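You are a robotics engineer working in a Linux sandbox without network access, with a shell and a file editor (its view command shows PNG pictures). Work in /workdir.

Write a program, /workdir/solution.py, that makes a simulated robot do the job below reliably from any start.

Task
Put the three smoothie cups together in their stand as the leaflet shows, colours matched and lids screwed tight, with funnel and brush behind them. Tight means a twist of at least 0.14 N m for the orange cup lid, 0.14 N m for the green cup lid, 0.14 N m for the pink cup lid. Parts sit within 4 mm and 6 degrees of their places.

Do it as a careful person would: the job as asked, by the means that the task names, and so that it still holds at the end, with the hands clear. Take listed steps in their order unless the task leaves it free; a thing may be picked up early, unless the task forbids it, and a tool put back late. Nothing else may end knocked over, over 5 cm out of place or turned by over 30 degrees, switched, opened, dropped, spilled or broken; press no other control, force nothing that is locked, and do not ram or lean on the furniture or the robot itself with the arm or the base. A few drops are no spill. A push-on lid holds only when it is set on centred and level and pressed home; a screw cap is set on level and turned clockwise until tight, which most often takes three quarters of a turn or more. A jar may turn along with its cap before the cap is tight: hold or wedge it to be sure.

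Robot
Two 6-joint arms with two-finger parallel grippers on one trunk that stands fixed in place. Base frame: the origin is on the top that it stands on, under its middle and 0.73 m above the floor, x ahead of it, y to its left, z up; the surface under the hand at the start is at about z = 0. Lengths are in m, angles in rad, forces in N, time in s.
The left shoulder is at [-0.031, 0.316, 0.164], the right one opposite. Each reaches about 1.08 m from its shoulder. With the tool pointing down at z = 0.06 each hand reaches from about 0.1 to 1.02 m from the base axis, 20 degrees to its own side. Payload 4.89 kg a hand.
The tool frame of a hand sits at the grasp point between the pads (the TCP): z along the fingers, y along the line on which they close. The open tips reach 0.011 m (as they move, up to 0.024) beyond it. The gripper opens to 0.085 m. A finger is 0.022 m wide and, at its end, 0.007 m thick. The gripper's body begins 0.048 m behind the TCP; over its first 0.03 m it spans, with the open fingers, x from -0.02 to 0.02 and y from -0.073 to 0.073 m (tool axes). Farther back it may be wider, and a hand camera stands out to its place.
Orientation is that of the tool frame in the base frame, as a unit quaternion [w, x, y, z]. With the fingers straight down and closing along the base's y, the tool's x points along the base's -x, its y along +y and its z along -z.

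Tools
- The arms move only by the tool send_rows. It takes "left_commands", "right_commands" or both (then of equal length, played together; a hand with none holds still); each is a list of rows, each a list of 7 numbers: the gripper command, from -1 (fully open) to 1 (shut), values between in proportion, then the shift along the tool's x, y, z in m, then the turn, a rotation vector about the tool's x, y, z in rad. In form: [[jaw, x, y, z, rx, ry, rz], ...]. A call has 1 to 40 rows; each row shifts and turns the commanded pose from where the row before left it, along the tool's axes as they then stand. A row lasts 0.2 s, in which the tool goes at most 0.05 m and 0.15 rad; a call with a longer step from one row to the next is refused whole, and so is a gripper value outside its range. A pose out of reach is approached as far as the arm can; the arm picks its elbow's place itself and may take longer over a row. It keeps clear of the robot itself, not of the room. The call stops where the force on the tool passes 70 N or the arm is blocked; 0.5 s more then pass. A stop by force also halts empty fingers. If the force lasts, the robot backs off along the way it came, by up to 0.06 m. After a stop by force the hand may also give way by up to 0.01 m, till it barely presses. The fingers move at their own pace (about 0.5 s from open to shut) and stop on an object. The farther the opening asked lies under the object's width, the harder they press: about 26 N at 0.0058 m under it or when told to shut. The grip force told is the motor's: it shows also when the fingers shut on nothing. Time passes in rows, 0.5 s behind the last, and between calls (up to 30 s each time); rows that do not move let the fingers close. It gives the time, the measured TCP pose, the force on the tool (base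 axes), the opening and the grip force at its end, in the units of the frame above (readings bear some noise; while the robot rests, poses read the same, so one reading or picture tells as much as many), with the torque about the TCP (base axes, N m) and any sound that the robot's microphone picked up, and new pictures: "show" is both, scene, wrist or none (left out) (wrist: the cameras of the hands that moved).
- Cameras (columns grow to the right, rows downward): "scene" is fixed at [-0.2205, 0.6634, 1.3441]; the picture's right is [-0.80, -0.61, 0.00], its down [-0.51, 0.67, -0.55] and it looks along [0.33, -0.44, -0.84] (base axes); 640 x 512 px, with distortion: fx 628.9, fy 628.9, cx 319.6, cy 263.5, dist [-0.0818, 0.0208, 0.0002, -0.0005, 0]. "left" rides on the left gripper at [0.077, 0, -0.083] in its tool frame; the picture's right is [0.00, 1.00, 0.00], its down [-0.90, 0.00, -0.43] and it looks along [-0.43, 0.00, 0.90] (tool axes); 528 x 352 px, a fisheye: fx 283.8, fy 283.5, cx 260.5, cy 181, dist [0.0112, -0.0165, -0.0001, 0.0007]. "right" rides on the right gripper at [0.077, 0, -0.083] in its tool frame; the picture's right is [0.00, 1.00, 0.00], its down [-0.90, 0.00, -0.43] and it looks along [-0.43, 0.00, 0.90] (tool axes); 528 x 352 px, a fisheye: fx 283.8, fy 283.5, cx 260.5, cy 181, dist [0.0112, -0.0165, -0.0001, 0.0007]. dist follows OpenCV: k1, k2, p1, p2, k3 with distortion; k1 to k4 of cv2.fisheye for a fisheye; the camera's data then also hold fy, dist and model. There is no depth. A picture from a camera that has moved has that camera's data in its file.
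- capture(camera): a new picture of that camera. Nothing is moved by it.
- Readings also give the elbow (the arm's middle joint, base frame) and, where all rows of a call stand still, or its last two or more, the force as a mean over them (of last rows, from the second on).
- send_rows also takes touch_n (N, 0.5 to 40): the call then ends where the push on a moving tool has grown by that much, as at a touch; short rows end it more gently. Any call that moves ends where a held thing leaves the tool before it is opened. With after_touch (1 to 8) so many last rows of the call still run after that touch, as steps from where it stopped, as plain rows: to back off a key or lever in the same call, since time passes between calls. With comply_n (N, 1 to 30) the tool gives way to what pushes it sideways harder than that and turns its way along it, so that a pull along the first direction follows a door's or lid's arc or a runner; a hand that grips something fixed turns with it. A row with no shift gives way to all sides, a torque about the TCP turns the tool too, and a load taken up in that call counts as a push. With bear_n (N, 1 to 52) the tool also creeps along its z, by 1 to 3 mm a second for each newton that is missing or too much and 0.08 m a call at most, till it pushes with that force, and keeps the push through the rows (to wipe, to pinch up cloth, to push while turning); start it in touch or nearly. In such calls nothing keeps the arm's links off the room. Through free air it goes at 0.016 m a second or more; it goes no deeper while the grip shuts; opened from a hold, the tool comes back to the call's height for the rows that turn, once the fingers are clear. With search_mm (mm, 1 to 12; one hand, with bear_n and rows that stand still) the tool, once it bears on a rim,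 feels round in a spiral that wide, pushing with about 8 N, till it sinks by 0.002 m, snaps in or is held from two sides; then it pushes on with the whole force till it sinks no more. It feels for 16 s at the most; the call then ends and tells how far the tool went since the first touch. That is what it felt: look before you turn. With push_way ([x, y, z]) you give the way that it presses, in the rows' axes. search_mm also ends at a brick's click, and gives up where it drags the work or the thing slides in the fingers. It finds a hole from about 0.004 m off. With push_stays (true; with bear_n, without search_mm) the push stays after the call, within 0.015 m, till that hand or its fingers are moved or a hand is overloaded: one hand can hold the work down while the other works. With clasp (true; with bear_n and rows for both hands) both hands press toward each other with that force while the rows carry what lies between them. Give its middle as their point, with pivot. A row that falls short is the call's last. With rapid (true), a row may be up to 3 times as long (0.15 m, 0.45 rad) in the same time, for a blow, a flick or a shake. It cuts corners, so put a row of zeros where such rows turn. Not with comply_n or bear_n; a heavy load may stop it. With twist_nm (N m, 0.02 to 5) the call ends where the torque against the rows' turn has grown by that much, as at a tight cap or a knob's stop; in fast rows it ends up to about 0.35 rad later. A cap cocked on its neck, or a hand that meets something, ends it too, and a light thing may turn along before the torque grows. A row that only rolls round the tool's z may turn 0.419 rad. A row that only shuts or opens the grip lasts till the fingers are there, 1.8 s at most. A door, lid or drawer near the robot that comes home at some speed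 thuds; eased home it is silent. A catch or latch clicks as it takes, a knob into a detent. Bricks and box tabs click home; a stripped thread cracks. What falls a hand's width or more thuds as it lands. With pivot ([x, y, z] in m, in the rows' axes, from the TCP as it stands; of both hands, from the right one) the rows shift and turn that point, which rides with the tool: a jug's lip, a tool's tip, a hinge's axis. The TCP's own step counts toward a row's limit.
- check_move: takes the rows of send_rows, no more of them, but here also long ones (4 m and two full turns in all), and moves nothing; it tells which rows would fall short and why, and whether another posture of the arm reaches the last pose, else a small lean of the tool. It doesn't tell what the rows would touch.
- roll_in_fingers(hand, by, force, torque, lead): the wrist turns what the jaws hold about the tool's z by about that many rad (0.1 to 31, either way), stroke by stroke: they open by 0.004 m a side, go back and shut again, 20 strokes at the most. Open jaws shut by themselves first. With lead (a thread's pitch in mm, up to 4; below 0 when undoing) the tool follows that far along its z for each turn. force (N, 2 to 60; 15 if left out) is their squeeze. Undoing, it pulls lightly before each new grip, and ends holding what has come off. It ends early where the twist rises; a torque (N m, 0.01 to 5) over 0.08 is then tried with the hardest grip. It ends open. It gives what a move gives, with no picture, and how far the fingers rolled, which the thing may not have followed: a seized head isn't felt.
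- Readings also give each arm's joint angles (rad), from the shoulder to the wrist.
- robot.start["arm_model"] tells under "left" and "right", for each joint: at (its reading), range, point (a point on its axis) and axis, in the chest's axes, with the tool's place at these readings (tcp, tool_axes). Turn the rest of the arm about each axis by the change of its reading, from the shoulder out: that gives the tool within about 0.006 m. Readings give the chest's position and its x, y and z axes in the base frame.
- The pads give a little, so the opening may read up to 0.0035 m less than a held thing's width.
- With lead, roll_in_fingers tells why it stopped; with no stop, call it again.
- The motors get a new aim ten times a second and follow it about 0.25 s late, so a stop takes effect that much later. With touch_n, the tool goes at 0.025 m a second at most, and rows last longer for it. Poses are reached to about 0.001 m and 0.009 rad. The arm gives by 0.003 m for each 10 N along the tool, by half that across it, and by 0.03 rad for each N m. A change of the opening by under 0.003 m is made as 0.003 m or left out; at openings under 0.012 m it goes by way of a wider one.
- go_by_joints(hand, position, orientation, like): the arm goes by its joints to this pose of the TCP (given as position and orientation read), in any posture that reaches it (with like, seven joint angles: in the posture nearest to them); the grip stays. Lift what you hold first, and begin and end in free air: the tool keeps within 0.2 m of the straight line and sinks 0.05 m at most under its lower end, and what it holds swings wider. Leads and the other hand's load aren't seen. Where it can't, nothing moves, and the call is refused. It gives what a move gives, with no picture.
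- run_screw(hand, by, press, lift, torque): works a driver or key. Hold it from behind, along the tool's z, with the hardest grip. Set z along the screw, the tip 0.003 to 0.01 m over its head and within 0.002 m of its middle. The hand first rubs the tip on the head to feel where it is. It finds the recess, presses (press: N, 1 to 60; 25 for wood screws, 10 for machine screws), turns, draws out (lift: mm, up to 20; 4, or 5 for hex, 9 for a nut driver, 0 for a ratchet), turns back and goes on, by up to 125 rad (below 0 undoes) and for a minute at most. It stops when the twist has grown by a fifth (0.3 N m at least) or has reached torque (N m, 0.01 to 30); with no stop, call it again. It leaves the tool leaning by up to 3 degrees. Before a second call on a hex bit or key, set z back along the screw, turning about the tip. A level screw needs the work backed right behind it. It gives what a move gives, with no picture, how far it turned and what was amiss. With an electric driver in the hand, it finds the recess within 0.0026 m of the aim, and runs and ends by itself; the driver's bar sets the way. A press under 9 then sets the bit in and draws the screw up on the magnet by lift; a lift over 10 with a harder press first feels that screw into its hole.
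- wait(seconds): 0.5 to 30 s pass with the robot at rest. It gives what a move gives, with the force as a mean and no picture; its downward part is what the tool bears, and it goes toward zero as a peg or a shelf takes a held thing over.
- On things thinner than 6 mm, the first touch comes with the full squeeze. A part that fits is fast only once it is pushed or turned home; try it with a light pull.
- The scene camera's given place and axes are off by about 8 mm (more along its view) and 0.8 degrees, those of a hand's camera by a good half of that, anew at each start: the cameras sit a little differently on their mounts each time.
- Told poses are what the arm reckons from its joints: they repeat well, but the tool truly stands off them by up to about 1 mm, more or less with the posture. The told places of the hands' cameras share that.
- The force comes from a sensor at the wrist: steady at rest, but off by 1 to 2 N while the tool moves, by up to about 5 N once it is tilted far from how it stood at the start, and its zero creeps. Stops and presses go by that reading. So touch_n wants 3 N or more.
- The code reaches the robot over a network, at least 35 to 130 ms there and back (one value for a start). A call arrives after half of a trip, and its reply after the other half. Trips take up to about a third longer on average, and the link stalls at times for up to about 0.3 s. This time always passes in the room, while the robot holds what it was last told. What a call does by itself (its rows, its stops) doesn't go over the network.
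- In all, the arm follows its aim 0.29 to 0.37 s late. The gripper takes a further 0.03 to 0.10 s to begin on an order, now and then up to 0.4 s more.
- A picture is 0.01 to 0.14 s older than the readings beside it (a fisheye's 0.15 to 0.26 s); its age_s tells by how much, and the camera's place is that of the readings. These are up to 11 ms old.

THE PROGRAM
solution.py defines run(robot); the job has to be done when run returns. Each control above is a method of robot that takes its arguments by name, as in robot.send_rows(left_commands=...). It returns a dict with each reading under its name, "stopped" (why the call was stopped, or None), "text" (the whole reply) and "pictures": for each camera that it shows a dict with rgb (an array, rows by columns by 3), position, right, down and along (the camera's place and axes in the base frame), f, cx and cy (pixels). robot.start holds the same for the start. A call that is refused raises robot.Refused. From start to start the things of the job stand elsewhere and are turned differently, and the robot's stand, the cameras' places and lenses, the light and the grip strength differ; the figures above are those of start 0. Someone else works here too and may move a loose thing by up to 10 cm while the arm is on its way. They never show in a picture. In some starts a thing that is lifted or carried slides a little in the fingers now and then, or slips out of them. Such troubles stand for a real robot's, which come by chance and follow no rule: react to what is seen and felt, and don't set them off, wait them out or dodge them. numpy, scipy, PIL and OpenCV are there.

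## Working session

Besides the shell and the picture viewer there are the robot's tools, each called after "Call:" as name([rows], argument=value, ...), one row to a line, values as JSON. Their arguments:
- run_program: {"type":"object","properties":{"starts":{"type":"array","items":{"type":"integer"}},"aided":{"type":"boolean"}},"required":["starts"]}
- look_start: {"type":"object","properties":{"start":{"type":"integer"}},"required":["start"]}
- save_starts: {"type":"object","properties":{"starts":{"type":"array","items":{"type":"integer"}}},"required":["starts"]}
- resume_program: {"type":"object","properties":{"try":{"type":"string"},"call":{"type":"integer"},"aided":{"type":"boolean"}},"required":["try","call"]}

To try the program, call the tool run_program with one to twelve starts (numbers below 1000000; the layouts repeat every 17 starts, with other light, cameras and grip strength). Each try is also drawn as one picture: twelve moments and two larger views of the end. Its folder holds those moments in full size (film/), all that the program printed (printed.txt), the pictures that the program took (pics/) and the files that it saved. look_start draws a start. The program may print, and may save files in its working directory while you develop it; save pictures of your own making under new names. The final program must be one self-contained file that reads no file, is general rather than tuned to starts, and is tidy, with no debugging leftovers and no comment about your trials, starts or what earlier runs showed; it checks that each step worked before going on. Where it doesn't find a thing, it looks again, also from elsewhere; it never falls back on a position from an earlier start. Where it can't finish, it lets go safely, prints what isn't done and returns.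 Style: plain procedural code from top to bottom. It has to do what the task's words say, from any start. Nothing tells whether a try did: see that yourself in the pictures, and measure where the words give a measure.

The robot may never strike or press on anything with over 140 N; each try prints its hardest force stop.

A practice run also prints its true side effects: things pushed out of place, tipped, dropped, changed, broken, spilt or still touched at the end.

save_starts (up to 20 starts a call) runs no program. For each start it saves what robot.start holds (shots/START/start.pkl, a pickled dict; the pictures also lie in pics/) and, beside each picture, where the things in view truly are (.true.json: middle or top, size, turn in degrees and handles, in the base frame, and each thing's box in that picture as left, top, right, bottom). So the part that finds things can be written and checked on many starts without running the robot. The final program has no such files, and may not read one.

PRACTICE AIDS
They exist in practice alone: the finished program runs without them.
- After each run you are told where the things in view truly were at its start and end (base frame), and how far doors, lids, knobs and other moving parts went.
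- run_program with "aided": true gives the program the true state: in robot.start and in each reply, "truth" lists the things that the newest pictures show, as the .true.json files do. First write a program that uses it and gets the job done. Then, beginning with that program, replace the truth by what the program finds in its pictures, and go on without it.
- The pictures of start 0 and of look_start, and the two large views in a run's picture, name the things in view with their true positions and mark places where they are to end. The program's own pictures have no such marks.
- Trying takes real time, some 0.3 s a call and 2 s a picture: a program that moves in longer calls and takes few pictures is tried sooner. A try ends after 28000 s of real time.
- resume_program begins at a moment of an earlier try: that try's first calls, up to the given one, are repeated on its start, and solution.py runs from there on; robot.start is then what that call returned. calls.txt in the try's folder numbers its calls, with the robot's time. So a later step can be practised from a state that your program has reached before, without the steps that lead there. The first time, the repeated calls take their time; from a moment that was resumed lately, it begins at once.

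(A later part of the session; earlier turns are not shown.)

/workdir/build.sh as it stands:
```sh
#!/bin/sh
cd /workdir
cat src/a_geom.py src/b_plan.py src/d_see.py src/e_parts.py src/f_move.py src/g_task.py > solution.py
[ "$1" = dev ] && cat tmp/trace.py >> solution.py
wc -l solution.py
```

Call:
run_program(starts=[139,140,141,142,143,144,145,146,147,148,149,150], aided=true)

```text
start 139: the program ran to its end; ended at 791 s after 457 calls; force stops 0; side effects: none; picture: runs/034_start139/film.png
truly, at the start (base frame, m): smoothie cup stand middle [0.28, 0.0, 0.026], turned -90.0 degrees; orange smoothie cup middle [0.405, 0.315, 0.063], turned -90.0 degrees; mixing grid middle [0.317, 0.401, 0.021], turned -169.0 degrees; orange smoothie straw middle [0.204, -0.241, 0.091], turned -82.0 degrees; green smoothie cup middle [0.405, 0.215, 0.063], turned -90.0 degrees; mixing grid middle [0.094, 0.25, 0.016], turned 46.0 degrees; green smoothie straw middle [0.222, -0.38, 0.091], turned -82.0 degrees; pink smoothie cup middle [0.405, 0.415, 0.063], turned -90.0 degrees; mixing grid middle [0.305, 0.295, 0.021], turned -90.0 degrees; pink smoothie straw middle [0.213, -0.31, 0.091], turned -82.0 degrees; filling funnel middle [0.263, 0.198, 0.032], turned 2.0 degrees; straw brush middle [0.231, -0.449, 0.082], turned -82.0 degrees; orange cup lid middle [0.335, -0.435, 0.024], turned -82.0 degrees; green cup lid middle [0.308, -0.227, 0.024], turned -82.0 degrees; pink cup lid middle [0.371, -0.324, 0.024], turned -82.0 degrees; smoothie cup fittings tray middle [0.312, -0.332, 0.025], turned -82.0 degrees
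truly, at the end (base frame, m): smoothie cup stand middle [0.28, 0.0, 0.026], turned -90.0 degrees; orange smoothie cup middle [0.264, 0.092, 0.073], turned -135.0 degrees; orange smoothie straw middle [0.263, 0.092, 0.107], turned -38.0 degrees; green smoothie cup middle [0.264, 0.001, 0.073], turned -117.0 degrees; green smoothie straw middle [0.265, 0.001, 0.107], turned -65.0 degrees; pink smoothie cup middle [0.264, -0.089, 0.073], turned 130.0 degrees; pink smoothie straw middle [0.265, -0.089, 0.107], turned 176.0 degrees; filling funnel middle [0.332, 0.045, 0.042], turned 1.0 degrees; straw brush middle [0.333, -0.045, 0.092], turned -72.0 degrees; orange cup lid middle [0.264, 0.092, 0.137], turned -157.0 degrees; green cup lid middle [0.264, 0.001, 0.137], turned -153.0 degrees; pink cup lid middle [0.264, -0.089, 0.137], turned -124.0 degrees; juicing machine parts tray middle [0.568, 0.318, 0.745], turned 90.0 degrees; juicing machine fittings tray middle [0.568, -0.318, 0.745], turned 90.0 degrees; smoothie cup parts tray middle [0.33, 0.315, 0.005], turned -90.0 degrees; smoothie cup fittings tray middle [0.312, -0.332, 0.025], turned -82.0 degrees
All parts are in place and the lids are tight.
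t 791 calls 457 views 103 STOP#88:stopped in row 6 (left hand):  | travel@view_seat pink cup | view_seat@put_in_seat pink cup | put_in_seat@seat_part pink cup | again:pink cup:True | slid:cup:[-1, -1, 2] | rim: pink cup | lower@set_down pink cup | again:green cup:True | take@seat_part green cup | view_seat@put_in_seat green straw

start 140: the program ran to its end; ended at 758 s after 448 calls; force stops 0; side effects: none; picture: runs/034_start140/film.png
truly, at the start (base frame, m): smoothie cup stand middle [0.259, 0.213, 0.026], turned -97.0 degrees; orange smoothie cup middle [0.402, 0.544, 0.063], turned -89.0 degrees; mixing grid middle [0.3, 0.652, 0.021], turned -89.0 degrees; orange smoothie straw middle [0.218, -0.012, 0.091], turned -90.0 degrees; green smoothie cup middle [0.405, 0.444, 0.063], turned -89.0 degrees; mixing grid middle [0.222, 0.526, 0.021], turned -33.0 degrees; green smoothie straw middle [0.218, -0.152, 0.091], turned -90.0 degrees; pink smoothie cup middle [0.4, 0.644, 0.063], turned -89.0 degrees; mixing grid middle [0.303, 0.522, 0.021], turned -89.0 degrees; pink smoothie straw middle [0.218, -0.082, 0.091], turned -90.0 degrees; filling funnel middle [0.288, 0.435, 0.032], turned -3.0 degrees; straw brush middle [0.218, -0.222, 0.082], turned -90.0 degrees; orange cup lid middle [0.323, -0.222, 0.024], turned -90.0 degrees; green cup lid middle [0.323, -0.012, 0.024], turned -90.0 degrees; pink cup lid middle [0.373, -0.117, 0.024], turned -90.0 degrees; smoothie cup parts tray middle [0.327, 0.543, 0.005], turned -89.0 degrees
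truly, at the end (base frame, m): smoothie cup stand middle [0.259, 0.214, 0.026], turned -97.0 degrees; orange smoothie cup middle [0.253, 0.306, 0.073], turned -84.0 degrees; orange smoothie straw middle [0.253, 0.306, 0.107], turned -75.0 degrees; green smoothie cup middle [0.243, 0.216, 0.073], turned -177.0 degrees; green smoothie straw middle [0.243, 0.216, 0.107], turned -59.0 degrees; pink smoothie cup middle [0.233, 0.127, 0.073], turned -174.0 degrees; pink smoothie straw middle [0.232, 0.128, 0.107], turned -75.0 degrees; filling funnel middle [0.316, 0.252, 0.042], turned -17.0 degrees; straw brush middle [0.307, 0.163, 0.092], turned -15.0 degrees; orange cup lid middle [0.253, 0.306, 0.137], turned -132.0 degrees; green cup lid middle [0.243, 0.216, 0.137], turned -164.0 degrees; pink cup lid middle [0.233, 0.127, 0.137], turned -145.0 degrees; smoothie cup leaflet middle [0.596, 0.219, 0.133], turned -87.0 degrees; juicing machine parts tray middle [0.568, 0.518, 0.745], turned 90.0 degrees; juicing bowl middle [0.494, 0.453, 0.788], turned 90.0 degrees; smoothie cup parts tray middle [0.327, 0.543, 0.005], turned -89.0 degrees
All parts are in place and the lids are tight.
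t 758 calls 448 views 100

start 141: the program ran to its end; ended at 762 s after 422 calls; force stops 0; side effects: none; picture: runs/034_start141/film.png
truly, at the start (base frame, m): smoothie cup stand middle [0.257, 0.092, 0.026], turned -84.0 degrees; orange smoothie cup middle [0.355, 0.415, 0.063], turned -90.0 degrees; mixing grid middle [0.255, 0.525, 0.021], turned -90.0 degrees; orange smoothie straw middle [0.192, -0.142, 0.091], turned -92.0 degrees; green smoothie cup middle [0.336, 0.332, 0.063], turned -176.0 degrees; mixing grid middle [0.098, 0.258, 0.016], turned -168.0 degrees; green smoothie straw middle [0.187, -0.282, 0.091], turned -92.0 degrees; pink smoothie cup middle [0.355, 0.515, 0.063], turned -90.0 degrees; mixing grid middle [0.255, 0.395, 0.021], turned -90.0 degrees; pink smoothie straw middle [0.189, -0.212, 0.091], turned -92.0 degrees; filling funnel middle [0.2, 0.315, 0.032], turned -90.0 degrees; straw brush middle [0.184, -0.352, 0.082], turned -92.0 degrees; orange cup lid middle [0.285, -0.341, 0.024], turned 4.0 degrees; green cup lid middle [0.297, -0.146, 0.024], turned -92.0 degrees; pink cup lid middle [0.343, -0.253, 0.024], turned -92.0 degrees; smoothie cup parts tray middle [0.28, 0.415, 0.005], turned -90.0 degrees
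truly, at the end (base frame, m): smoothie cup stand middle [0.257, 0.092, 0.026], turned -84.0 degrees; orange smoothie cup middle [0.231, 0.18, 0.073], turned -166.0 degrees; orange smoothie straw middle [0.23, 0.18, 0.107], turned -77.0 degrees; green smoothie cup middle [0.241, 0.091, 0.073], turned 97.0 degrees; green smoothie straw middle [0.241, 0.092, 0.107], turned -2.0 degrees; pink smoothie cup middle [0.251, 0.002, 0.073], turned -164.0 degrees; pink smoothie straw middle [0.25, 0.002, 0.107], turned -77.0 degrees; filling funnel middle [0.305, 0.143, 0.042], turned -89.0 degrees; straw brush middle [0.315, 0.053, 0.092], turned -62.0 degrees; orange cup lid middle [0.231, 0.18, 0.137], turned -42.0 degrees; green cup lid middle [0.241, 0.091, 0.137], turned -148.0 degrees; pink cup lid middle [0.251, 0.002, 0.137], turned -135.0 degrees; juicing machine parts tray middle [0.518, 0.418, 0.745], turned 90.0 degrees; juicing machine fittings tray middle [0.518, -0.218, 0.745], turned 90.0 degrees; shaft seal middle [0.643, -0.328, 0.755], turned 90.0 degrees; juicing machine lid middle [0.61, 0.345, 0.786], turned 90.0 degrees
All parts are in place and the lids are tight.
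t 762 calls 422 views 95 slid:cup:[1, 0, -2]

start 142: the program ran to its end; ended at 788 s after 471 calls; force stops 0; side effects: none; picture: runs/034_start142/film.png
truly, at the start (base frame, m): smoothie cup stand middle [0.336, 0.195, 0.026], turned -92.0 degrees; orange smoothie cup middle [0.412, 0.515, 0.063], turned -92.0 degrees; mixing grid middle [0.315, 0.628, 0.021], turned -92.0 degrees; orange smoothie straw middle [0.209, -0.048, 0.091], turned -89.0 degrees; green smoothie cup middle [0.409, 0.415, 0.063], turned -92.0 degrees; mixing grid middle [0.248, 0.565, 0.021], turned -92.0 degrees; green smoothie straw middle [0.212, -0.188, 0.091], turned -89.0 degrees; pink smoothie cup middle [0.415, 0.615, 0.063], turned -92.0 degrees; mixing grid middle [0.311, 0.498, 0.021], turned -92.0 degrees; pink smoothie straw middle [0.211, -0.118, 0.091], turned -89.0 degrees; filling funnel middle [0.254, 0.42, 0.032], turned -92.0 degrees; straw brush middle [0.214, -0.258, 0.082], turned -89.0 degrees; orange cup lid middle [0.319, -0.256, 0.024], turned -89.0 degrees; green cup lid middle [0.314, -0.046, 0.024], turned -89.0 degrees; pink cup lid middle [0.367, -0.15, 0.024], turned -89.0 degrees; feed hopper middle [0.465, 0.608, 0.767], turned 90.0 degrees
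truly, at the end (base frame, m): smoothie cup stand middle [0.336, 0.196, 0.026], turned -92.0 degrees; orange smoothie cup middle [0.322, 0.287, 0.073], turned -163.0 degrees; orange smoothie straw middle [0.323, 0.288, 0.107], turned -74.0 degrees; green smoothie cup middle [0.32, 0.197, 0.073], turned -161.0 degrees; green smoothie straw middle [0.319, 0.197, 0.107], turned -59.0 degrees; pink smoothie cup middle [0.317, 0.107, 0.073], turned -163.0 degrees; pink smoothie straw middle [0.316, 0.107, 0.107], turned -89.0 degrees; filling funnel middle [0.39, 0.238, 0.042], turned -106.0 degrees; straw brush middle [0.388, 0.149, 0.092], turned -44.0 degrees; orange cup lid middle [0.322, 0.287, 0.137], turned -111.0 degrees; green cup lid middle [0.32, 0.197, 0.137], turned -158.0 degrees; pink cup lid middle [0.317, 0.107, 0.137], turned -159.0 degrees; smoothie cup leaflet middle [0.597, 0.182, 0.133], turned -90.0 degrees; juicing machine parts tray middle [0.568, 0.518, 0.745], turned 90.0 degrees; juicing bowl middle [0.494, 0.453, 0.788], turned 90.0 degrees; smoothie cup parts tray middle [0.337, 0.517, 0.005], turned -92.0 degrees
All parts are in place and the lids are tight.
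t 788 calls 471 views 108 travel@survey | STOP#347:stopped in row 1 (right hand): | travel@view_seat pink lid | view_seat@put_in_seat pink lid | put_in_seat@seat_part pink lid | again:pink lid:True

start 143: the program ran to its end; ended at 755 s after 450 calls; force stops 0; side effects: none; picture: runs/034_start143/film.png
truly, at the start (base frame, m): smoothie cup stand middle [0.294, 0.186, 0.026], turned -97.0 degrees; orange smoothie cup middle [0.405, 0.515, 0.063], turned -90.0 degrees; mixing grid middle [0.305, 0.625, 0.021], turned -90.0 degrees; orange smoothie straw middle [0.242, -0.036, 0.091], turned -100.0 degrees; green smoothie cup middle [0.405, 0.415, 0.063], turned -90.0 degrees; mixing grid middle [0.148, 0.505, 0.016], turned 82.0 degrees; green smoothie straw middle [0.218, -0.174, 0.091], turned -100.0 degrees; pink smoothie cup middle [0.405, 0.615, 0.063], turned -90.0 degrees; mixing grid middle [0.305, 0.495, 0.021], turned -90.0 degrees; pink smoothie straw middle [0.23, -0.105, 0.091], turned -100.0 degrees; filling funnel middle [0.25, 0.415, 0.032], turned -90.0 degrees; straw brush middle [0.207, -0.243, 0.082], turned -100.0 degrees; orange cup lid middle [0.31, -0.261, 0.024], turned -100.0 degrees; green cup lid middle [0.346, -0.054, 0.024], turned -100.0 degrees; pink cup lid middle [0.377, -0.166, 0.024], turned -100.0 degrees; feed hopper middle [0.465, 0.608, 0.767], turned 90.0 degrees
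truly, at the end (base frame, m): smoothie cup stand middle [0.294, 0.186, 0.026], turned -97.0 degrees; orange smoothie cup middle [0.289, 0.279, 0.073], turned -165.0 degrees; orange smoothie straw middle [0.288, 0.278, 0.107], turned -77.0 degrees; green smoothie cup middle [0.278, 0.19, 0.073], turned -162.0 degrees; green smoothie straw middle [0.279, 0.19, 0.107], turned -70.0 degrees; pink smoothie cup middle [0.268, 0.1, 0.073], turned -162.0 degrees; pink smoothie straw middle [0.267, 0.1, 0.107], turned -85.0 degrees; filling funnel middle [0.353, 0.224, 0.042], turned -117.0 degrees; straw brush middle [0.342, 0.135, 0.092], turned -39.0 degrees; orange cup lid middle [0.289, 0.279, 0.137], turned -129.0 degrees; green cup lid middle [0.278, 0.19, 0.137], turned -157.0 degrees; pink cup lid middle [0.268, 0.1, 0.137], turned -142.0 degrees; smoothie cup leaflet middle [0.607, 0.213, 0.133], turned -91.0 degrees; juicing machine parts tray middle [0.568, 0.518, 0.745], turned 90.0 degrees; juicing bowl middle [0.494, 0.453, 0.788], turned 90.0 degrees; smoothie cup parts tray middle [0.33, 0.515, 0.005], turned -90.0 degrees
All parts are in place and the lids are tight.
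t 755 calls 450 views 100 travel@survey | again:funnel:True | take@seat_part funnel | slid:funnel:[2, 0, 1] | slid:cup:[1, 0, -2]

start 144: the program ran to its end; ended at 737 s after 427 calls; force stops 0; side effects: none; picture: runs/034_start144/film.png
truly, at the start (base frame, m): smoothie cup stand middle [0.316, 0.088, 0.026], turned -101.0 degrees; orange smoothie cup middle [0.404, 0.42, 0.063], turned -89.0 degrees; mixing grid middle [0.303, 0.529, 0.021], turned -89.0 degrees; orange smoothie straw middle [0.227, -0.138, 0.091], turned -94.0 degrees; green smoothie cup middle [0.405, 0.32, 0.063], turned -89.0 degrees; mixing grid middle [0.161, 0.302, 0.016], turned -72.0 degrees; green smoothie straw middle [0.218, -0.278, 0.091], turned -94.0 degrees; pink smoothie cup middle [0.403, 0.52, 0.063], turned -89.0 degrees; mixing grid middle [0.319, 0.42, 0.021], turned 168.0 degrees; pink smoothie straw middle [0.222, -0.208, 0.091], turned -94.0 degrees; filling funnel middle [0.25, 0.318, 0.032], turned -89.0 degrees; straw brush middle [0.214, -0.347, 0.082], turned -94.0 degrees; orange cup lid middle [0.318, -0.354, 0.024], turned -94.0 degrees; green cup lid middle [0.332, -0.144, 0.024], turned -94.0 degrees; pink cup lid middle [0.375, -0.252, 0.024], turned -94.0 degrees; smoothie cup fittings tray middle [0.315, -0.249, 0.025], turned -94.0 degrees
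truly, at the end (base frame, m): smoothie cup stand middle [0.316, 0.088, 0.026], turned -101.0 degrees; orange smoothie cup middle [0.317, 0.18, 0.073], turned -176.0 degrees; orange smoothie straw middle [0.317, 0.179, 0.107], turned -65.0 degrees; green smoothie cup middle [0.301, 0.092, 0.073], turned -176.0 degrees; green smoothie straw middle [0.3, 0.091, 0.107], turned -49.0 degrees; pink smoothie cup middle [0.283, 0.003, 0.073], turned -178.0 degrees; pink smoothie straw middle [0.283, 0.003, 0.107], turned -78.0 degrees; filling funnel middle [0.377, 0.121, 0.042], turned -119.0 degrees; straw brush middle [0.36, 0.034, 0.092], turned -49.0 degrees; orange cup lid middle [0.317, 0.18, 0.137], turned -105.0 degrees; green cup lid middle [0.301, 0.092, 0.137], turned -165.0 degrees; pink cup lid middle [0.283, 0.003, 0.137], turned -136.0 degrees; smoothie cup leaflet middle [0.607, 0.104, 0.133], turned -87.0 degrees; juicing machine parts tray middle [0.568, 0.418, 0.745], turned 90.0 degrees; smoothie cup parts tray middle [0.329, 0.419, 0.005], turned -89.0 degrees; juicing machine fittings tray middle [0.568, -0.218, 0.745], turned 90.0 degrees
All parts are in place and the lids are tight.
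t 737 calls 427 views 96

start 145: the program ran to its end; ended at 856 s after 475 calls; force stops 0; side effects: none; picture: runs/034_start145/film.png
truly, at the start (base frame, m): smoothie cup stand middle [0.263, 0.134, 0.026], turned -87.0 degrees; orange smoothie cup middle [0.355, 0.465, 0.063], turned -90.0 degrees; mixing grid middle [0.262, 0.548, 0.021], turned 16.0 degrees; orange smoothie straw middle [0.172, -0.097, 0.091], turned -86.0 degrees; green smoothie cup middle [0.355, 0.365, 0.063], turned -90.0 degrees; mixing grid middle [0.1, 0.541, 0.016], turned -89.0 degrees; green smoothie straw middle [0.182, -0.236, 0.091], turned -86.0 degrees; pink smoothie cup middle [0.355, 0.565, 0.063], turned -90.0 degrees; mixing grid middle [0.255, 0.445, 0.021], turned -90.0 degrees; pink smoothie straw middle [0.177, -0.166, 0.091], turned -86.0 degrees; filling funnel middle [0.223, 0.353, 0.032], turned -172.0 degrees; straw brush middle [0.186, -0.306, 0.082], turned -86.0 degrees; orange cup lid middle [0.291, -0.299, 0.024], turned -86.0 degrees; green cup lid middle [0.284, -0.078, 0.024], turned 87.0 degrees; pink cup lid middle [0.334, -0.191, 0.024], turned -86.0 degrees; smoothie cup fittings tray middle [0.274, -0.195, 0.025], turned -86.0 degrees
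truly, at the end (base frame, m): smoothie cup stand middle [0.263, 0.134, 0.026], turned -87.0 degrees; orange smoothie cup middle [0.242, 0.223, 0.073], turned 167.0 degrees; orange smoothie straw middle [0.242, 0.222, 0.107], turned -72.0 degrees; green smoothie cup middle [0.247, 0.133, 0.073], turned -163.0 degrees; green smoothie straw middle [0.247, 0.134, 0.107], turned -43.0 degrees; pink smoothie cup middle [0.252, 0.044, 0.073], turned -161.0 degrees; pink smoothie straw middle [0.252, 0.043, 0.107], turned -71.0 degrees; filling funnel middle [0.313, 0.182, 0.042], turned -158.0 degrees; straw brush middle [0.318, 0.092, 0.092], turned -56.0 degrees; orange cup lid middle [0.242, 0.223, 0.137], turned -113.0 degrees; green cup lid middle [0.247, 0.134, 0.137], turned 17.0 degrees; pink cup lid middle [0.252, 0.044, 0.137], turned -146.0 degrees; smoothie cup leaflet middle [0.545, 0.156, 0.133], turned -90.0 degrees; juicing machine parts tray middle [0.518, 0.468, 0.745], turned 90.0 degrees; juicing machine lid middle [0.61, 0.395, 0.786], turned 90.0 degrees; juicing bowl middle [0.444, 0.403, 0.788], turned 90.0 degrees
All parts are in place and the lids are tight.
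t 856 calls 475 views 106 STOP#133:stopped in row 15 (left hand): | travel@view_seat orange cup | view_seat@put_in_seat orange cup | put_in_seat@seat_part orange cup | again:orange cup:True | take@shift_part orange cup | slid:cup:[20, 0, 0] | rim: orange cup | lower@set_down orange cup

start 146: the program ran to its end; ended at 826 s after 471 calls; force stops 0; side effects: none; picture: runs/034_start146/film.png
truly, at the start (base frame, m): smoothie cup stand middle [0.335, 0.066, 0.026], turned 3.0 degrees; orange smoothie cup middle [0.411, 0.415, 0.063], turned -91.0 degrees; mixing grid middle [0.313, 0.527, 0.021], turned -91.0 degrees; orange smoothie straw middle [0.22, -0.124, 0.091], turned -95.0 degrees; green smoothie cup middle [0.409, 0.315, 0.063], turned -91.0 degrees; mixing grid middle [0.092, 0.315, 0.016], turned 179.0 degrees; green smoothie straw middle [0.207, -0.264, 0.091], turned -95.0 degrees; pink smoothie cup middle [0.413, 0.515, 0.063], turned -91.0 degrees; mixing grid middle [0.31, 0.397, 0.021], turned -91.0 degrees; pink smoothie straw middle [0.213, -0.194, 0.091], turned -95.0 degrees; filling funnel middle [0.254, 0.318, 0.032], turned -91.0 degrees; straw brush middle [0.2, -0.333, 0.082], turned -95.0 degrees; orange cup lid middle [0.305, -0.343, 0.024], turned -95.0 degrees; green cup lid middle [0.324, -0.134, 0.024], turned -95.0 degrees; pink cup lid middle [0.364, -0.243, 0.024], turned -95.0 degrees; smoothie cup leaflet middle [0.593, 0.18, 0.133], turned -90.0 degrees
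truly, at the end (base frame, m): smoothie cup stand middle [0.335, 0.066, 0.026], turned 3.0 degrees; orange smoothie cup middle [0.247, 0.046, 0.073], turned -147.0 degrees; orange smoothie straw middle [0.247, 0.047, 0.107], turned -77.0 degrees; green smoothie cup middle [0.337, 0.05, 0.073], turned -118.0 degrees; green smoothie straw middle [0.336, 0.049, 0.107], turned -65.0 degrees; pink smoothie cup middle [0.427, 0.054, 0.073], turned -152.0 degrees; pink smoothie straw middle [0.427, 0.054, 0.107], turned -88.0 degrees; filling funnel middle [0.288, 0.116, 0.042], turned -106.0 degrees; straw brush middle [0.378, 0.122, 0.092], turned -50.0 degrees; orange cup lid middle [0.247, 0.046, 0.137], turned -108.0 degrees; green cup lid middle [0.337, 0.05, 0.137], turned -173.0 degrees; pink cup lid middle [0.427, 0.054, 0.137], turned -153.0 degrees; smoothie cup leaflet middle [0.593, 0.18, 0.133], turned -90.0 degrees; smoothie cup parts tray middle [0.336, 0.417, 0.005], turned -91.0 degrees; smoothie cup fittings tray middle [0.305, -0.238, 0.025], turned -95.0 degrees
All parts are in place and the lids are tight.
t 826 calls 471 views 108 slid:cup:[0, 0, -6] | again:third grid:True | take@seat_part third grid | STOP#274:stopped in row 1 (right hand): | travel@view_seat green lid | view_seat@put_in_seat green lid | put_in_seat@seat_part green lid | again:green lid:True | STOP#287:stopped in row 6 (right hand):

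start 147: the program ran to its end; ended at 728 s after 428 calls; force stops 0; side effects: none; picture: runs/034_start147/film.png
truly, at the start (base frame, m): smoothie cup stand middle [0.302, 0.204, 0.026], turned -91.0 degrees; orange smoothie cup middle [0.405, 0.515, 0.063], turned -90.0 degrees; mixing grid middle [0.305, 0.625, 0.021], turned -90.0 degrees; orange smoothie straw middle [0.221, -0.015, 0.091], turned -94.0 degrees; green smoothie cup middle [0.421, 0.416, 0.063], turned -3.0 degrees; mixing grid middle [0.145, 0.584, 0.016], turned -8.0 degrees; green smoothie straw middle [0.211, -0.154, 0.091], turned -94.0 degrees; pink smoothie cup middle [0.392, 0.621, 0.063], turned 94.0 degrees; mixing grid middle [0.305, 0.495, 0.021], turned -90.0 degrees; pink smoothie straw middle [0.216, -0.084, 0.091], turned -94.0 degrees; filling funnel middle [0.289, 0.402, 0.032], turned 165.0 degrees; straw brush middle [0.206, -0.224, 0.082], turned -94.0 degrees; orange cup lid middle [0.311, -0.231, 0.024], turned -94.0 degrees; green cup lid middle [0.326, -0.022, 0.024], turned -94.0 degrees; pink cup lid middle [0.385, -0.134, 0.024], turned -138.0 degrees; smoothie cup parts tray middle [0.33, 0.515, 0.005], turned -90.0 degrees
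truly, at the end (base frame, m): smoothie cup stand middle [0.302, 0.204, 0.026], turned -91.0 degrees; orange smoothie cup middle [0.288, 0.295, 0.073], turned -75.0 degrees; orange smoothie straw middle [0.288, 0.296, 0.107], turned -78.0 degrees; green smoothie cup middle [0.287, 0.205, 0.073], turned -91.0 degrees; green smoothie straw middle [0.287, 0.205, 0.107], turned -64.0 degrees; pink smoothie cup middle [0.285, 0.115, 0.073], turned 22.0 degrees; pink smoothie straw middle [0.286, 0.115, 0.107], turned -79.0 degrees; filling funnel middle [0.356, 0.248, 0.042], turned 149.0 degrees; straw brush middle [0.354, 0.158, 0.092], turned -33.0 degrees; orange cup lid middle [0.288, 0.295, 0.137], turned -136.0 degrees; green cup lid middle [0.287, 0.205, 0.137], turned -166.0 degrees; pink cup lid middle [0.285, 0.115, 0.137], turned 171.0 degrees; smoothie cup leaflet middle [0.606, 0.205, 0.133], turned -90.0 degrees; juicing machine parts tray middle [0.568, 0.518, 0.745], turned 90.0 degrees; juicing bowl middle [0.494, 0.453, 0.788], turned 90.0 degrees; smoothie cup parts tray middle [0.33, 0.515, 0.005], turned -90.0 degrees
All parts are in place and the lids are tight.
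t 728 calls 428 views 96 slid:cup:[4, 0, -3]

start 148: the program ran to its end; ended at 780 s after 427 calls; force stops 0; side effects: none; picture: runs/034_start148/film.png
truly, at the start (base frame, m): smoothie cup stand middle [0.271, 0.178, 0.026], turned -98.0 degrees; orange smoothie cup middle [0.408, 0.525, 0.063], turned -91.0 degrees; mixing grid middle [0.31, 0.636, 0.021], turned -91.0 degrees; orange smoothie straw middle [0.218, -0.057, 0.091], turned -88.0 degrees; green smoothie cup middle [0.407, 0.425, 0.063], turned -91.0 degrees; mixing grid middle [0.244, 0.572, 0.021], turned -91.0 degrees; green smoothie straw middle [0.223, -0.197, 0.091], turned -88.0 degrees; pink smoothie cup middle [0.407, 0.637, 0.063], turned 16.0 degrees; mixing grid middle [0.325, 0.505, 0.021], turned 7.0 degrees; pink smoothie straw middle [0.221, -0.127, 0.091], turned -88.0 degrees; filling funnel middle [0.252, 0.427, 0.032], turned -91.0 degrees; straw brush middle [0.226, -0.267, 0.082], turned -88.0 degrees; orange cup lid middle [0.331, -0.263, 0.024], turned -88.0 degrees; green cup lid middle [0.339, -0.038, 0.024], turned 101.0 degrees; pink cup lid middle [0.377, -0.156, 0.024], turned -88.0 degrees; feed hopper middle [0.465, 0.608, 0.767], turned 90.0 degrees
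truly, at the end (base frame, m): smoothie cup stand middle [0.272, 0.178, 0.026], turned -98.0 degrees; orange smoothie cup middle [0.267, 0.271, 0.073], turned -89.0 degrees; orange smoothie straw middle [0.267, 0.27, 0.107], turned -73.0 degrees; green smoothie cup middle [0.256, 0.181, 0.073], turned -179.0 degrees; green smoothie straw middle [0.256, 0.182, 0.107], turned -58.0 degrees; pink smoothie cup middle [0.243, 0.091, 0.073], turned -61.0 degrees; pink smoothie straw middle [0.242, 0.09, 0.107], turned -74.0 degrees; filling funnel middle [0.33, 0.216, 0.042], turned -106.0 degrees; straw brush middle [0.318, 0.126, 0.092], turned -43.0 degrees; orange cup lid middle [0.267, 0.271, 0.137], turned -115.0 degrees; green cup lid middle [0.256, 0.181, 0.137], turned 43.0 degrees; pink cup lid middle [0.243, 0.091, 0.137], turned -135.0 degrees; smoothie cup leaflet middle [0.599, 0.134, 0.133], turned -89.0 degrees; juicing machine parts tray middle [0.568, 0.518, 0.745], turned 90.0 degrees; juicing bowl middle [0.494, 0.453, 0.788], turned 90.0 degrees; smoothie cup parts tray middle [0.333, 0.526, 0.005], turned -91.0 degrees
All parts are in place and the lids are tight.
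t 780 calls 427 views 96

start 149: the program ran to its end; ended at 765 s after 443 calls; force stops 0; side effects: none; picture: runs/034_start149/film.png
truly, at the start (base frame, m): smoothie cup stand middle [0.338, 0.083, 0.026], turned -80.0 degrees; orange smoothie cup middle [0.413, 0.438, 0.063], turned -88.0 degrees; mixing grid middle [0.31, 0.545, 0.021], turned -88.0 degrees; orange smoothie straw middle [0.226, -0.138, 0.091], turned -94.0 degrees; green smoothie cup middle [0.416, 0.338, 0.063], turned -88.0 degrees; mixing grid middle [0.148, 0.266, 0.016], turned 122.0 degrees; green smoothie straw middle [0.216, -0.278, 0.091], turned -94.0 degrees; pink smoothie cup middle [0.411, 0.538, 0.063], turned -88.0 degrees; mixing grid middle [0.314, 0.416, 0.021], turned -88.0 degrees; pink smoothie straw middle [0.221, -0.208, 0.091], turned -94.0 degrees; filling funnel middle [0.261, 0.334, 0.032], turned -88.0 degrees; straw brush middle [0.211, -0.348, 0.082], turned -94.0 degrees; orange cup lid middle [0.316, -0.355, 0.024], turned -94.0 degrees; green cup lid middle [0.331, -0.146, 0.024], turned -94.0 degrees; pink cup lid middle [0.373, -0.254, 0.024], turned -94.0 degrees; smoothie cup leaflet middle [0.604, 0.073, 0.133], turned -90.0 degrees
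truly, at the end (base frame, m): smoothie cup stand middle [0.339, 0.081, 0.026], turned -81.0 degrees; orange smoothie cup middle [0.309, 0.168, 0.073], turned -138.0 degrees; orange smoothie straw middle [0.308, 0.167, 0.107], turned -64.0 degrees; green smoothie cup middle [0.323, 0.08, 0.073], turned -145.0 degrees; green smoothie straw middle [0.323, 0.08, 0.107], turned -49.0 degrees; pink smoothie cup middle [0.338, -0.01, 0.073], turned -147.0 degrees; pink smoothie straw middle [0.337, -0.011, 0.107], turned -91.0 degrees; filling funnel middle [0.385, 0.134, 0.042], turned -119.0 degrees; straw brush middle [0.399, 0.045, 0.092], turned -54.0 degrees; orange cup lid middle [0.309, 0.168, 0.137], turned -103.0 degrees; green cup lid middle [0.323, 0.08, 0.137], turned -166.0 degrees; pink cup lid middle [0.338, -0.01, 0.137], turned -136.0 degrees; juicing machine parts tray middle [0.568, 0.418, 0.745], turned 90.0 degrees; smoothie cup leaflet middle [0.604, 0.073, 0.133], turned -90.0 degrees; smoothie cup parts tray middle [0.338, 0.436, 0.005], turned -88.0 degrees; juicing machine fittings tray middle [0.568, -0.218, 0.745], turned 90.0 degrees
All parts are in place and the lids are tight.
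t 765 calls 443 views 98 rim:orange lid | lower@put_in_seat orange lid | slid:lid:[3, 0, 0]

start 150: the program ran to its end; ended at 796 s after 476 calls; force stops 0; side effects: none; picture: runs/034_start150/film.png
truly, at the start (base frame, m): smoothie cup stand middle [0.25, 0.188, 0.026], turned -88.0 degrees; orange smoothie cup middle [0.407, 0.504, 0.063], turned 71.0 degrees; mixing grid middle [0.305, 0.625, 0.021], turned -90.0 degrees; orange smoothie straw middle [0.229, -0.039, 0.091], turned -88.0 degrees; green smoothie cup middle [0.405, 0.415, 0.063], turned -90.0 degrees; mixing grid middle [0.105, 0.602, 0.016], turned -54.0 degrees; green smoothie straw middle [0.233, -0.179, 0.091], turned -88.0 degrees; pink smoothie cup middle [0.405, 0.615, 0.063], turned -90.0 degrees; mixing grid middle [0.305, 0.495, 0.021], turned -90.0 degrees; pink smoothie straw middle [0.231, -0.109, 0.091], turned -88.0 degrees; filling funnel middle [0.25, 0.415, 0.032], turned -90.0 degrees; straw brush middle [0.235, -0.249, 0.082], turned -88.0 degrees; orange cup lid middle [0.34, -0.246, 0.024], turned -88.0 degrees; green cup lid middle [0.334, -0.036, 0.024], turned -88.0 degrees; pink cup lid middle [0.387, -0.139, 0.024], turned -88.0 degrees; smoothie cup parts tray middle [0.33, 0.515, 0.005], turned -90.0 degrees
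truly, at the end (base frame, m): smoothie cup stand middle [0.25, 0.188, 0.026], turned -88.0 degrees; orange smoothie straw middle [0.231, 0.276, 0.107], turned -73.0 degrees; green smoothie cup middle [0.235, 0.188, 0.073], turned 158.0 degrees; green smoothie straw middle [0.234, 0.188, 0.107], turned -58.0 degrees; pink smoothie cup middle [0.238, 0.098, 0.073], turned -163.0 degrees; pink smoothie straw middle [0.237, 0.099, 0.107], turned -76.0 degrees; filling funnel middle [0.302, 0.235, 0.042], turned -105.0 degrees; straw brush middle [0.305, 0.145, 0.092], turned -28.0 degrees; orange cup lid middle [0.232, 0.277, 0.137], turned -132.0 degrees; green cup lid middle [0.235, 0.188, 0.137], turned -158.0 degrees; pink cup lid middle [0.238, 0.098, 0.137], turned -145.0 degrees; smoothie cup leaflet middle [0.595, 0.221, 0.133], turned -88.0 degrees; juicing machine parts tray middle [0.568, 0.518, 0.745], turned 90.0 degrees; juicing bowl middle [0.494, 0.453, 0.788], turned 90.0 degrees; smoothie cup parts tray middle [0.33, 0.515, 0.005], turned -90.0 degrees; juicing machine lid middle [0.66, 0.445, 0.786], turned 90.0 degrees
All parts are in place and the lids are tight.
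t 796 calls 476 views 107 STOP#112:stopped in row 2 (left hand):  | again:green cup:True | take@seat_part green cup
```

```bash
cd /workdir && ./build.sh >/dev/null; show(){ grep -v "^ *\(travel\|look_at\|look_for\|fit \|find_part.* 0.012\|find_lying_cup.* 0.012 -> (0,\)" runs/$1/trace.txt | grep -A$3 -m1 "$2" | cut -c1-200 | sed 's/^ *//; s/stopped in row/SR/' ; }; show 034_start139 "#88 " 52; echo; echo =====; show 034_start145 "#133 " 62
```

```text
#88 t172 l x20  at [0.413, 0.3865, 0.2796] err [170.9, 401.3, -45.8] F [-0.4, 0.5, 0.0] gap 0.0000 SR 6 (left hand): the held thing left the tool; the commanded pose is now the  he
view_seat  -> None  0.0s
put_in_seat  -> False  0.0s
#89 t173 l x2  at [0.413, 0.3864, 0.2798] err [0.0, -0.1, 0.2] F [-0.2, 0.5, 0.0] gap 0.0851  
#90 t174 l x3  at [0.4126, 0.3862, 0.3326] err [-0.4, -0.3, 0.0] F [0.2, -0.6, -0.4] gap 0.0851  
#91 t176 l x2  at [0.4127, 0.3862, 0.3327] err [-0.3, -0.3, 0.1] F [0.1, -0.5, -0.4] gap 0.0851  
VIEW 24
find_again pink cup [0.4126 0.3862 0.3326] view24
find_part (view24) pink cup [0.4126 0.3862 0.3326] 0.130 -> (0.114,[0.4661 0.4214 0.0050])  0.4s
find_lying_cup (view24) pink cup [0.4126 0.3862 0.3326] 0.130 -> (0.837,[0.4490 0.4281 0.0331],[0.9989 0.0462 0.0000])  0.6s
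find_again  -> True  1.0s
shift_part pink cup ([0.4054 0.4179 0.0000],[0.2627 0.1980 0.0050])
plan_transfer pink cup [0.4054 0.4179 0.0000] 0 () -> ((left,1.250,0.000,5.236),M)  0.1s
take pink cup left 1.250 0.000
#93 t180 l x10  at [0.5571, 0.4333, 0.1298] err [0.2, -0.1, 0.4] F [0.2, 0.4, 0.0] gap 0.0851  
#94 t181 l x2  at [0.5571, 0.4334, 0.1296] err [0.2, 0.0, 0.2] F [0.0, 0.5, 0.0] gap 0.0851  
VIEW 25
find_lying_cup (view25) pink cup [0.4490 0.4281 0.0331] 0.012 -> (0.648,[0.4491 0.4277 0.0366],[0.9984 0.0571 0.0000])  1.2s
#96 t184 l x1  at [0.5574, 0.4341, 0.1325] err [0.5, -0.1, -0.4] F [-0.3, -0.1, -0.7] gap 0.0851  
#97 t188 l x19 touch_n at [0.5564, 0.4349, 0.0428] err [-0.5, 0.7, -0.1] F [0.0, 0.5, -0.1] gap 0.0851  
#98 t190 l x2  at [0.5572, 0.4351, 0.0432] err [0.3, 0.9, 0.3] F [-1.5, 0.4, 2.7] gap 0.0651  
VIEW 26
fit_held (view26) cup ([0.1008 -0.0002 0.0403],[-0.9495 -0.0054 -0.3137]) (0.004,0.004,0,0,0,0) 0 ((0.204,-0.241,0.005,0.000,0.000,1.000,0.045),(0.204,-0.241,0.005,0.000,0.000,1.000,0.003),(0.22
#100 t191 l x2  at [0.5572, 0.4349, 0.0729] err [0.0, -0.2, -0.3] F [-0.1, 0.3, -1.2] gap 0.0651  
take  -> True  1.9s
set_down pink cup left [0.4054 0.4179 0.0000] 5.236
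#101 t198 l x31  at [0.4026, 0.4235, 0.128] err [0.3, -0.3, -0.3] F [1.7, -1.7, -0.7] gap 0.0651  
#102 t199 l x2  at [0.4026, 0.4235, 0.1282] err [0.3, -0.3, -0.1] F [1.7, -1.7, -1.0] gap 0.0651  
VIEW 27
fit_held (view27) cup ([0.1008 -0.0002 0.0403],[-0.9495 -0.0054 -0.3137]) (0.001,0.001,0,0,0.010,0) 0.106 -> (0.341,([0.1002 -0.0008 0.0422],[-0.9465 -0.0054 -0.3227]))  0.0s
fit_held (view27) cup ([0.1002 -0.0008 0.0422],[-0.9465 -0.0054 -0.3227]) (0.003,0.000,0.015,0,0.160,0) 0.106 -> (0.425,([0.1009 -0.0008 0.0414],[-0.9493 -0.0054 -0.3142]))  0.1s
carried_hold (view27) cup ([0.1008 -0.0002 0.0403],[-0.9495 -0.0054 -0.3137]) -> ([0.1002 -0.0008 0.0422],[-0.9465 -0.0054 -0.3227])  0.1s
lower left [0.4054 0.4179 0.0000] 0 5.236
#104 t200 l x1  at [0.4018, 0.4253, 0.1162] err [-0.5, 0.4, -0.2] F [1.6, -2.2, -0.6] gap 0.0651  
#105 t201 l x3 touch_n at [0.4017, 0.4255, 0.1159] err [-0.6, 0.6, 13.5] F [1.7, -1.9, 0.8] gap 0.0651 SR 2 (left hand): the force on the tool changed by as much as was asked; the 
#106 t202 l x3 touch_n at [0.4017, 0.4257, 0.1159] err [0.0, 0.2, 13.5] F [1.7, -2.1, 0.3] gap 0.0651 SR 2 (left hand): the force on the tool changed by as much as was asked; the c
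#107 t220 l x3 bear_n,search_mm,push_way at [0.3989, 0.422, 0.115] err [-2.8, -3.7, -0.9] F [1.7, -0.3, 5.3] gap 0.0649  
#108 t221 l x3 touch_n at [0.3991, 0.4219, 0.1151] err [0.2, -0.1, 12.7] F [2.0, -0.8, 1.4] gap 0.0649 SR 2 (left hand): the force on the tool changed by as much as was asked; the 
#109 t222 l x1  at [0.399, 0.4216, 0.1282] err [-0.1, -0.3, -0.2] F [1.4, -1.7, -1.8] gap 0.0649  
lower  -> False  0.0s
#110 t223 l x2  at [0.3991, 0.4216, 0.1281] err [0.0, -0.3, -0.3] F [1.4, -1.8, -1.0] gap 0.0788  
#111 t224 l x3  at [0.3987, 0.4212, 0.1808] err [-0.4, -0.7, -0.6] F [1.3, -1.6, -1.0] gap 0.0788  
set_down  -> None  0.2s
#112 t225 l x2  at [0.3987, 0.4213, 0.1809] err [-0.4, -0.6, -0.5] F [1.4, -1.8, -1.2] gap 0.0788  
VIEW 28
find_again pink cup [0.4054 0.4179 0.0000] view28
find_part (view28) pink cup [0.4054 0.4179 0.0000] 0.130 -> (0.040,[0.4244 0.3789 0.0000])  0.3s
find_lying_cup (view28) pink cup [0.4054 0.4179 0.0000] 0.130 -> (0,None,[0.0000 0.0000 1.0000])  0.9s
#114 t231 l x18  at [0.4189, 0.4309, 0.2143] err [0.4, -0.1, 0.5] F [-0.5, -0.2, -0.4] gap 0.0788  
#115 t232 l x2  at [0.419, 0.4311, 0.2142] err [0.5, 0.1, 0.4] F [-0.4, -0.2, -0.5] gap 0.0851  
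VIEW 29
find_part (view29) pink cup [0.4054 0.4179 0.0000] 0.220 -> (0.418,[0.4011 0.4136 0.0050])  0.2s
find_again  -> True  1.6s

=====
#133 t254 l x15  at [0.2391, 0.3021, 0.3249] err [-1.6, 1.8, -0.5] F [0.3, 0.1, 0.0] gap 0.0116 SR 15 (left hand): the held thing left the tool; the commanded pose is now the heard
view_seat  -> None  0.1s
put_in_seat  -> False  0.1s
#134 t256 l x2  at [0.2392, 0.3022, 0.3249] err [0.1, 0.1, 0.0] F [0.4, 0.1, 0.1] gap 0.0852  
#135 t257 l x3  at [0.2392, 0.3022, 0.3779] err [0.1, 0.1, 0.0] F [0.0, 0.2, -0.5] gap 0.0852  
#136 t258 l x2  at [0.2392, 0.3022, 0.3777] err [0.1, 0.1, -0.2] F [-0.2, 0.0, -0.3] gap 0.0852  
VIEW 35
find_again orange cup [0.2392 0.3022 0.3779] view35
find_part (view35) orange cup [0.2392 0.3022 0.3779] 0.130 -> (0.136,[0.2759 0.3771 0.0050])  0.5s
find_lying_cup (view35) orange cup [0.2392 0.3022 0.3779] 0.130 -> (0.893,[0.2781 0.3438 0.0353],[0.1728 0.9850 0.0000])  0.5s
find_again  -> True  1.0s
shift_part orange cup ([0.3554 0.4652 0.0050],[0.3550 0.3655 0.0050],[0.3545 0.5648 0.0050],[0.2227 0.3533 0.0050])
plan_transfer orange cup [0.3554 0.4652 0.0050] 0 () -> ((left,0.750,1.571,1.571),M)  0.3s
take orange cup left 0.750 1.571
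#138 t265 l x24  at [0.2983, 0.4541, 0.1302] err [0.0, -0.3, 0.4] F [0.6, 1.0, -0.6] gap 0.0852  
#139 t266 l x2  at [0.2982, 0.454, 0.1305] err [-0.1, -0.4, 0.7] F [0.9, 1.0, -1.0] gap 0.0852  
VIEW 36
find_lying_cup (view36) orange cup [0.2781 0.3438 0.0353] 0.012 -> (0.754,[0.2781 0.3440 0.0335],[0.1548 0.9879 -0.0000])  1.6s
take  -> False  2.0s
plan_transfer orange cup [0.3550 0.3655 0.0050] 0 ((left,0.750,1.571)) -> ((left,0.750,1.833,1.309),M)  0.3s
take orange cup left 0.750 1.833
#141 t270 l x3  at [0.2974, 0.4548, 0.1272] err [0.1, 0.1, -0.5] F [0.1, 1.1, -1.7] gap 0.0852  
#142 t271 l x2  at [0.2973, 0.4546, 0.1273] err [-0.0, -0.1, -0.4] F [0.2, 1.4, -1.4] gap 0.0852  
VIEW 37
find_lying_cup (view37) orange cup [0.2781 0.3440 0.0335] 0.012 -> (0.776,[0.2776 0.3436 0.0327],[0.1533 0.9882 -0.0000])  1.5s
#144 t274 l x1  at [0.2973, 0.4546, 0.1273] err [0.6, 0.2, 0.5] F [0.3, 1.1, -1.8] gap 0.0852  
#145 t279 l x19 touch_n at [0.2965, 0.4541, 0.0372] err [-0.2, -0.3, 0.4] F [1.3, -0.3, 4.5] gap 0.0855  
#146 t281 l x2  at [0.2951, 0.4547, 0.039] err [-1.6, 0.3, 2.2] F [-2.6, -0.3, 11.6] gap 0.0653  
VIEW 38
fit_held (view38) cup ([0.0720 -0.0026 0.0866],[-0.6781 0.0020 -0.7350]) (0.004,0.004,0,0,0,0) 0 ((0.171,-0.096,0.005,0.000,0.000,1.000,0.045),(0.171,-0.096,0.005,0.000,0.000,1.000,0.003),(0.182
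#148 t282 l x2  at [0.2949, 0.4542, 0.0662] err [-0.2, -0.5, -2.8] F [0.0, 1.5, -3.2] gap 0.0653  
take  -> True  2.0s
set_down orange cup left [0.3550 0.3655 0.0050] 1.309
#149 t288 l x29  at [0.3514, 0.3607, 0.1376] err [0.4, 0.2, 0.1] F [-1.5, 0.1, 1.8] gap 0.0647  
#150 t290 l x2  at [0.3514, 0.3607, 0.1377] err [0.4, 0.2, 0.2] F [-1.4, 0.2, 2.0] gap 0.0647  
VIEW 39
fit_held (view39) cup ([0.0720 -0.0026 0.0866],[-0.6781 0.0020 -0.7350]) (0.001,0.001,0,0,0.010,0) 0.108 -> (0.188,([0.0717 -0.0027 0.0870],[-0.6751 0.0020 -0.7377]))  0.0s
fit_held (view39) cup ([0.0717 -0.0027 0.0870],[-0.6751 0.0020 -0.7377]) (0.003,0.000,0.015,0,0.160,0) 0.108 -> (0.331,([0.0925 -0.0026 0.0869],[-0.7577 0.0020 -0.6526]))  0.3s
carried_hold (view39) cup ([0.0720 -0.0026 0.0866],[-0.6781 0.0020 -0.7350]) -> ([0.0925 -0.0026 0.0869],[-0.7577 0.0020 -0.6526])  0.3s
lower left [0.3550 0.3655 0.0050] 0 1.309
#152 t291 l x2  at [0.3516, 0.3611, 0.1392] err [0.6, 0.3, -0.6] F [-1.9, 0.7, 1.0] gap 0.0647  
#153 t292 l x3 touch_n at [0.3517, 0.3612, 0.139] err [0.7, 0.4, 13.2] F [-1.6, 1.0, 1.0] gap 0.0647 SR 2 (left hand): the force on the tool changed by as much as was asked; the c 
#154 t293 l x3 touch_n at [0.3515, 0.361, 0.1387] err [-0.2, -0.2, 12.9] F [-1.3, 1.0, 1.4] gap 0.0647 SR 2 (left hand): the force on the tool changed by as much as was asked; the 
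#155 t310 l x3 bear_n,search_mm,push_way at [0.3468, 0.3584, 0.1375] err [-4.7, -2.6, -1.2] F [1.9, -0.7, 7.1] gap 0.0647  
#156 t312 l x3 touch_n at [0.3463, 0.3583, 0.1368] err [-0.5, -0.1, 11.0] F [-1.8, -0.1, 0.4] gap 0.0647 SR 2 (left hand): the force on the tool changed by as much as was asked; th
#157 t312 l x1  at [0.3456, 0.3594, 0.1524] err [-0.7, 1.1, 0.6] F [-2.1, 0.3, -0.2] gap 0.0647  
lower  -> False  0.0s
#158 t314 l x2  at [0.3457, 0.3594, 0.1523] err [-0.6, 1.1, 0.5] F [-2.0, 0.5, 0.7] gap 0.0780  
#159 t315 l x3  at [0.3457, 0.359, 0.2056] err [-0.6, 0.7, 0.8] F [-1.9, 0.2, 0.6] gap 0.0780  
set_down  -> None  0.5s
#160 t316 l x2  at [0.3459, 0.359, 0.2055] err [-0.4, 0.7, 0.7] F [-1.9, 0.1, 0.6] gap 0.0780  
VIEW 40
find_again orange cup [0.3550 0.3655 0.0050] view40
find_part (view40) orange cup [0.3550 0.3655 0.0050] 0.130 -> (0.075,[0.3488 0.3926 0.0000])  0.4s
find_lying_cup (view40) orange cup [0.3550 0.3655 0.0050] 0.130 -> (0.357,[0.3564 0.4404 0.0314],[0.6500 0.7599 0.0000])  1.3s
#162 t322 l x13  at [0.3697, 0.4273, 0.2454] err [0.3, 0.0, 0.1] F [0.7, -0.4, 0.1] gap 0.0780  
#163 t323 l x2  at [0.3697, 0.4273, 0.2454] err [0.3, 0.0, 0.1] F [0.8, -0.3, -0.1] gap 0.0852  
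VIEW 41
find_part (view41) orange cup [0.3564 0.4404 0.0314] 0.220 -> (0.367,[0.3501 0.3690 0.0050])  0.3s
find_again  -> True  2.1s
shift_part  -> True  7.5s
plan_transfer orange cup [0.2408 0.2227 0.0150] 0.026 () -> ((left,0,0.262,5.498),M)  0.5s
take orange cup left 0 0.262
```

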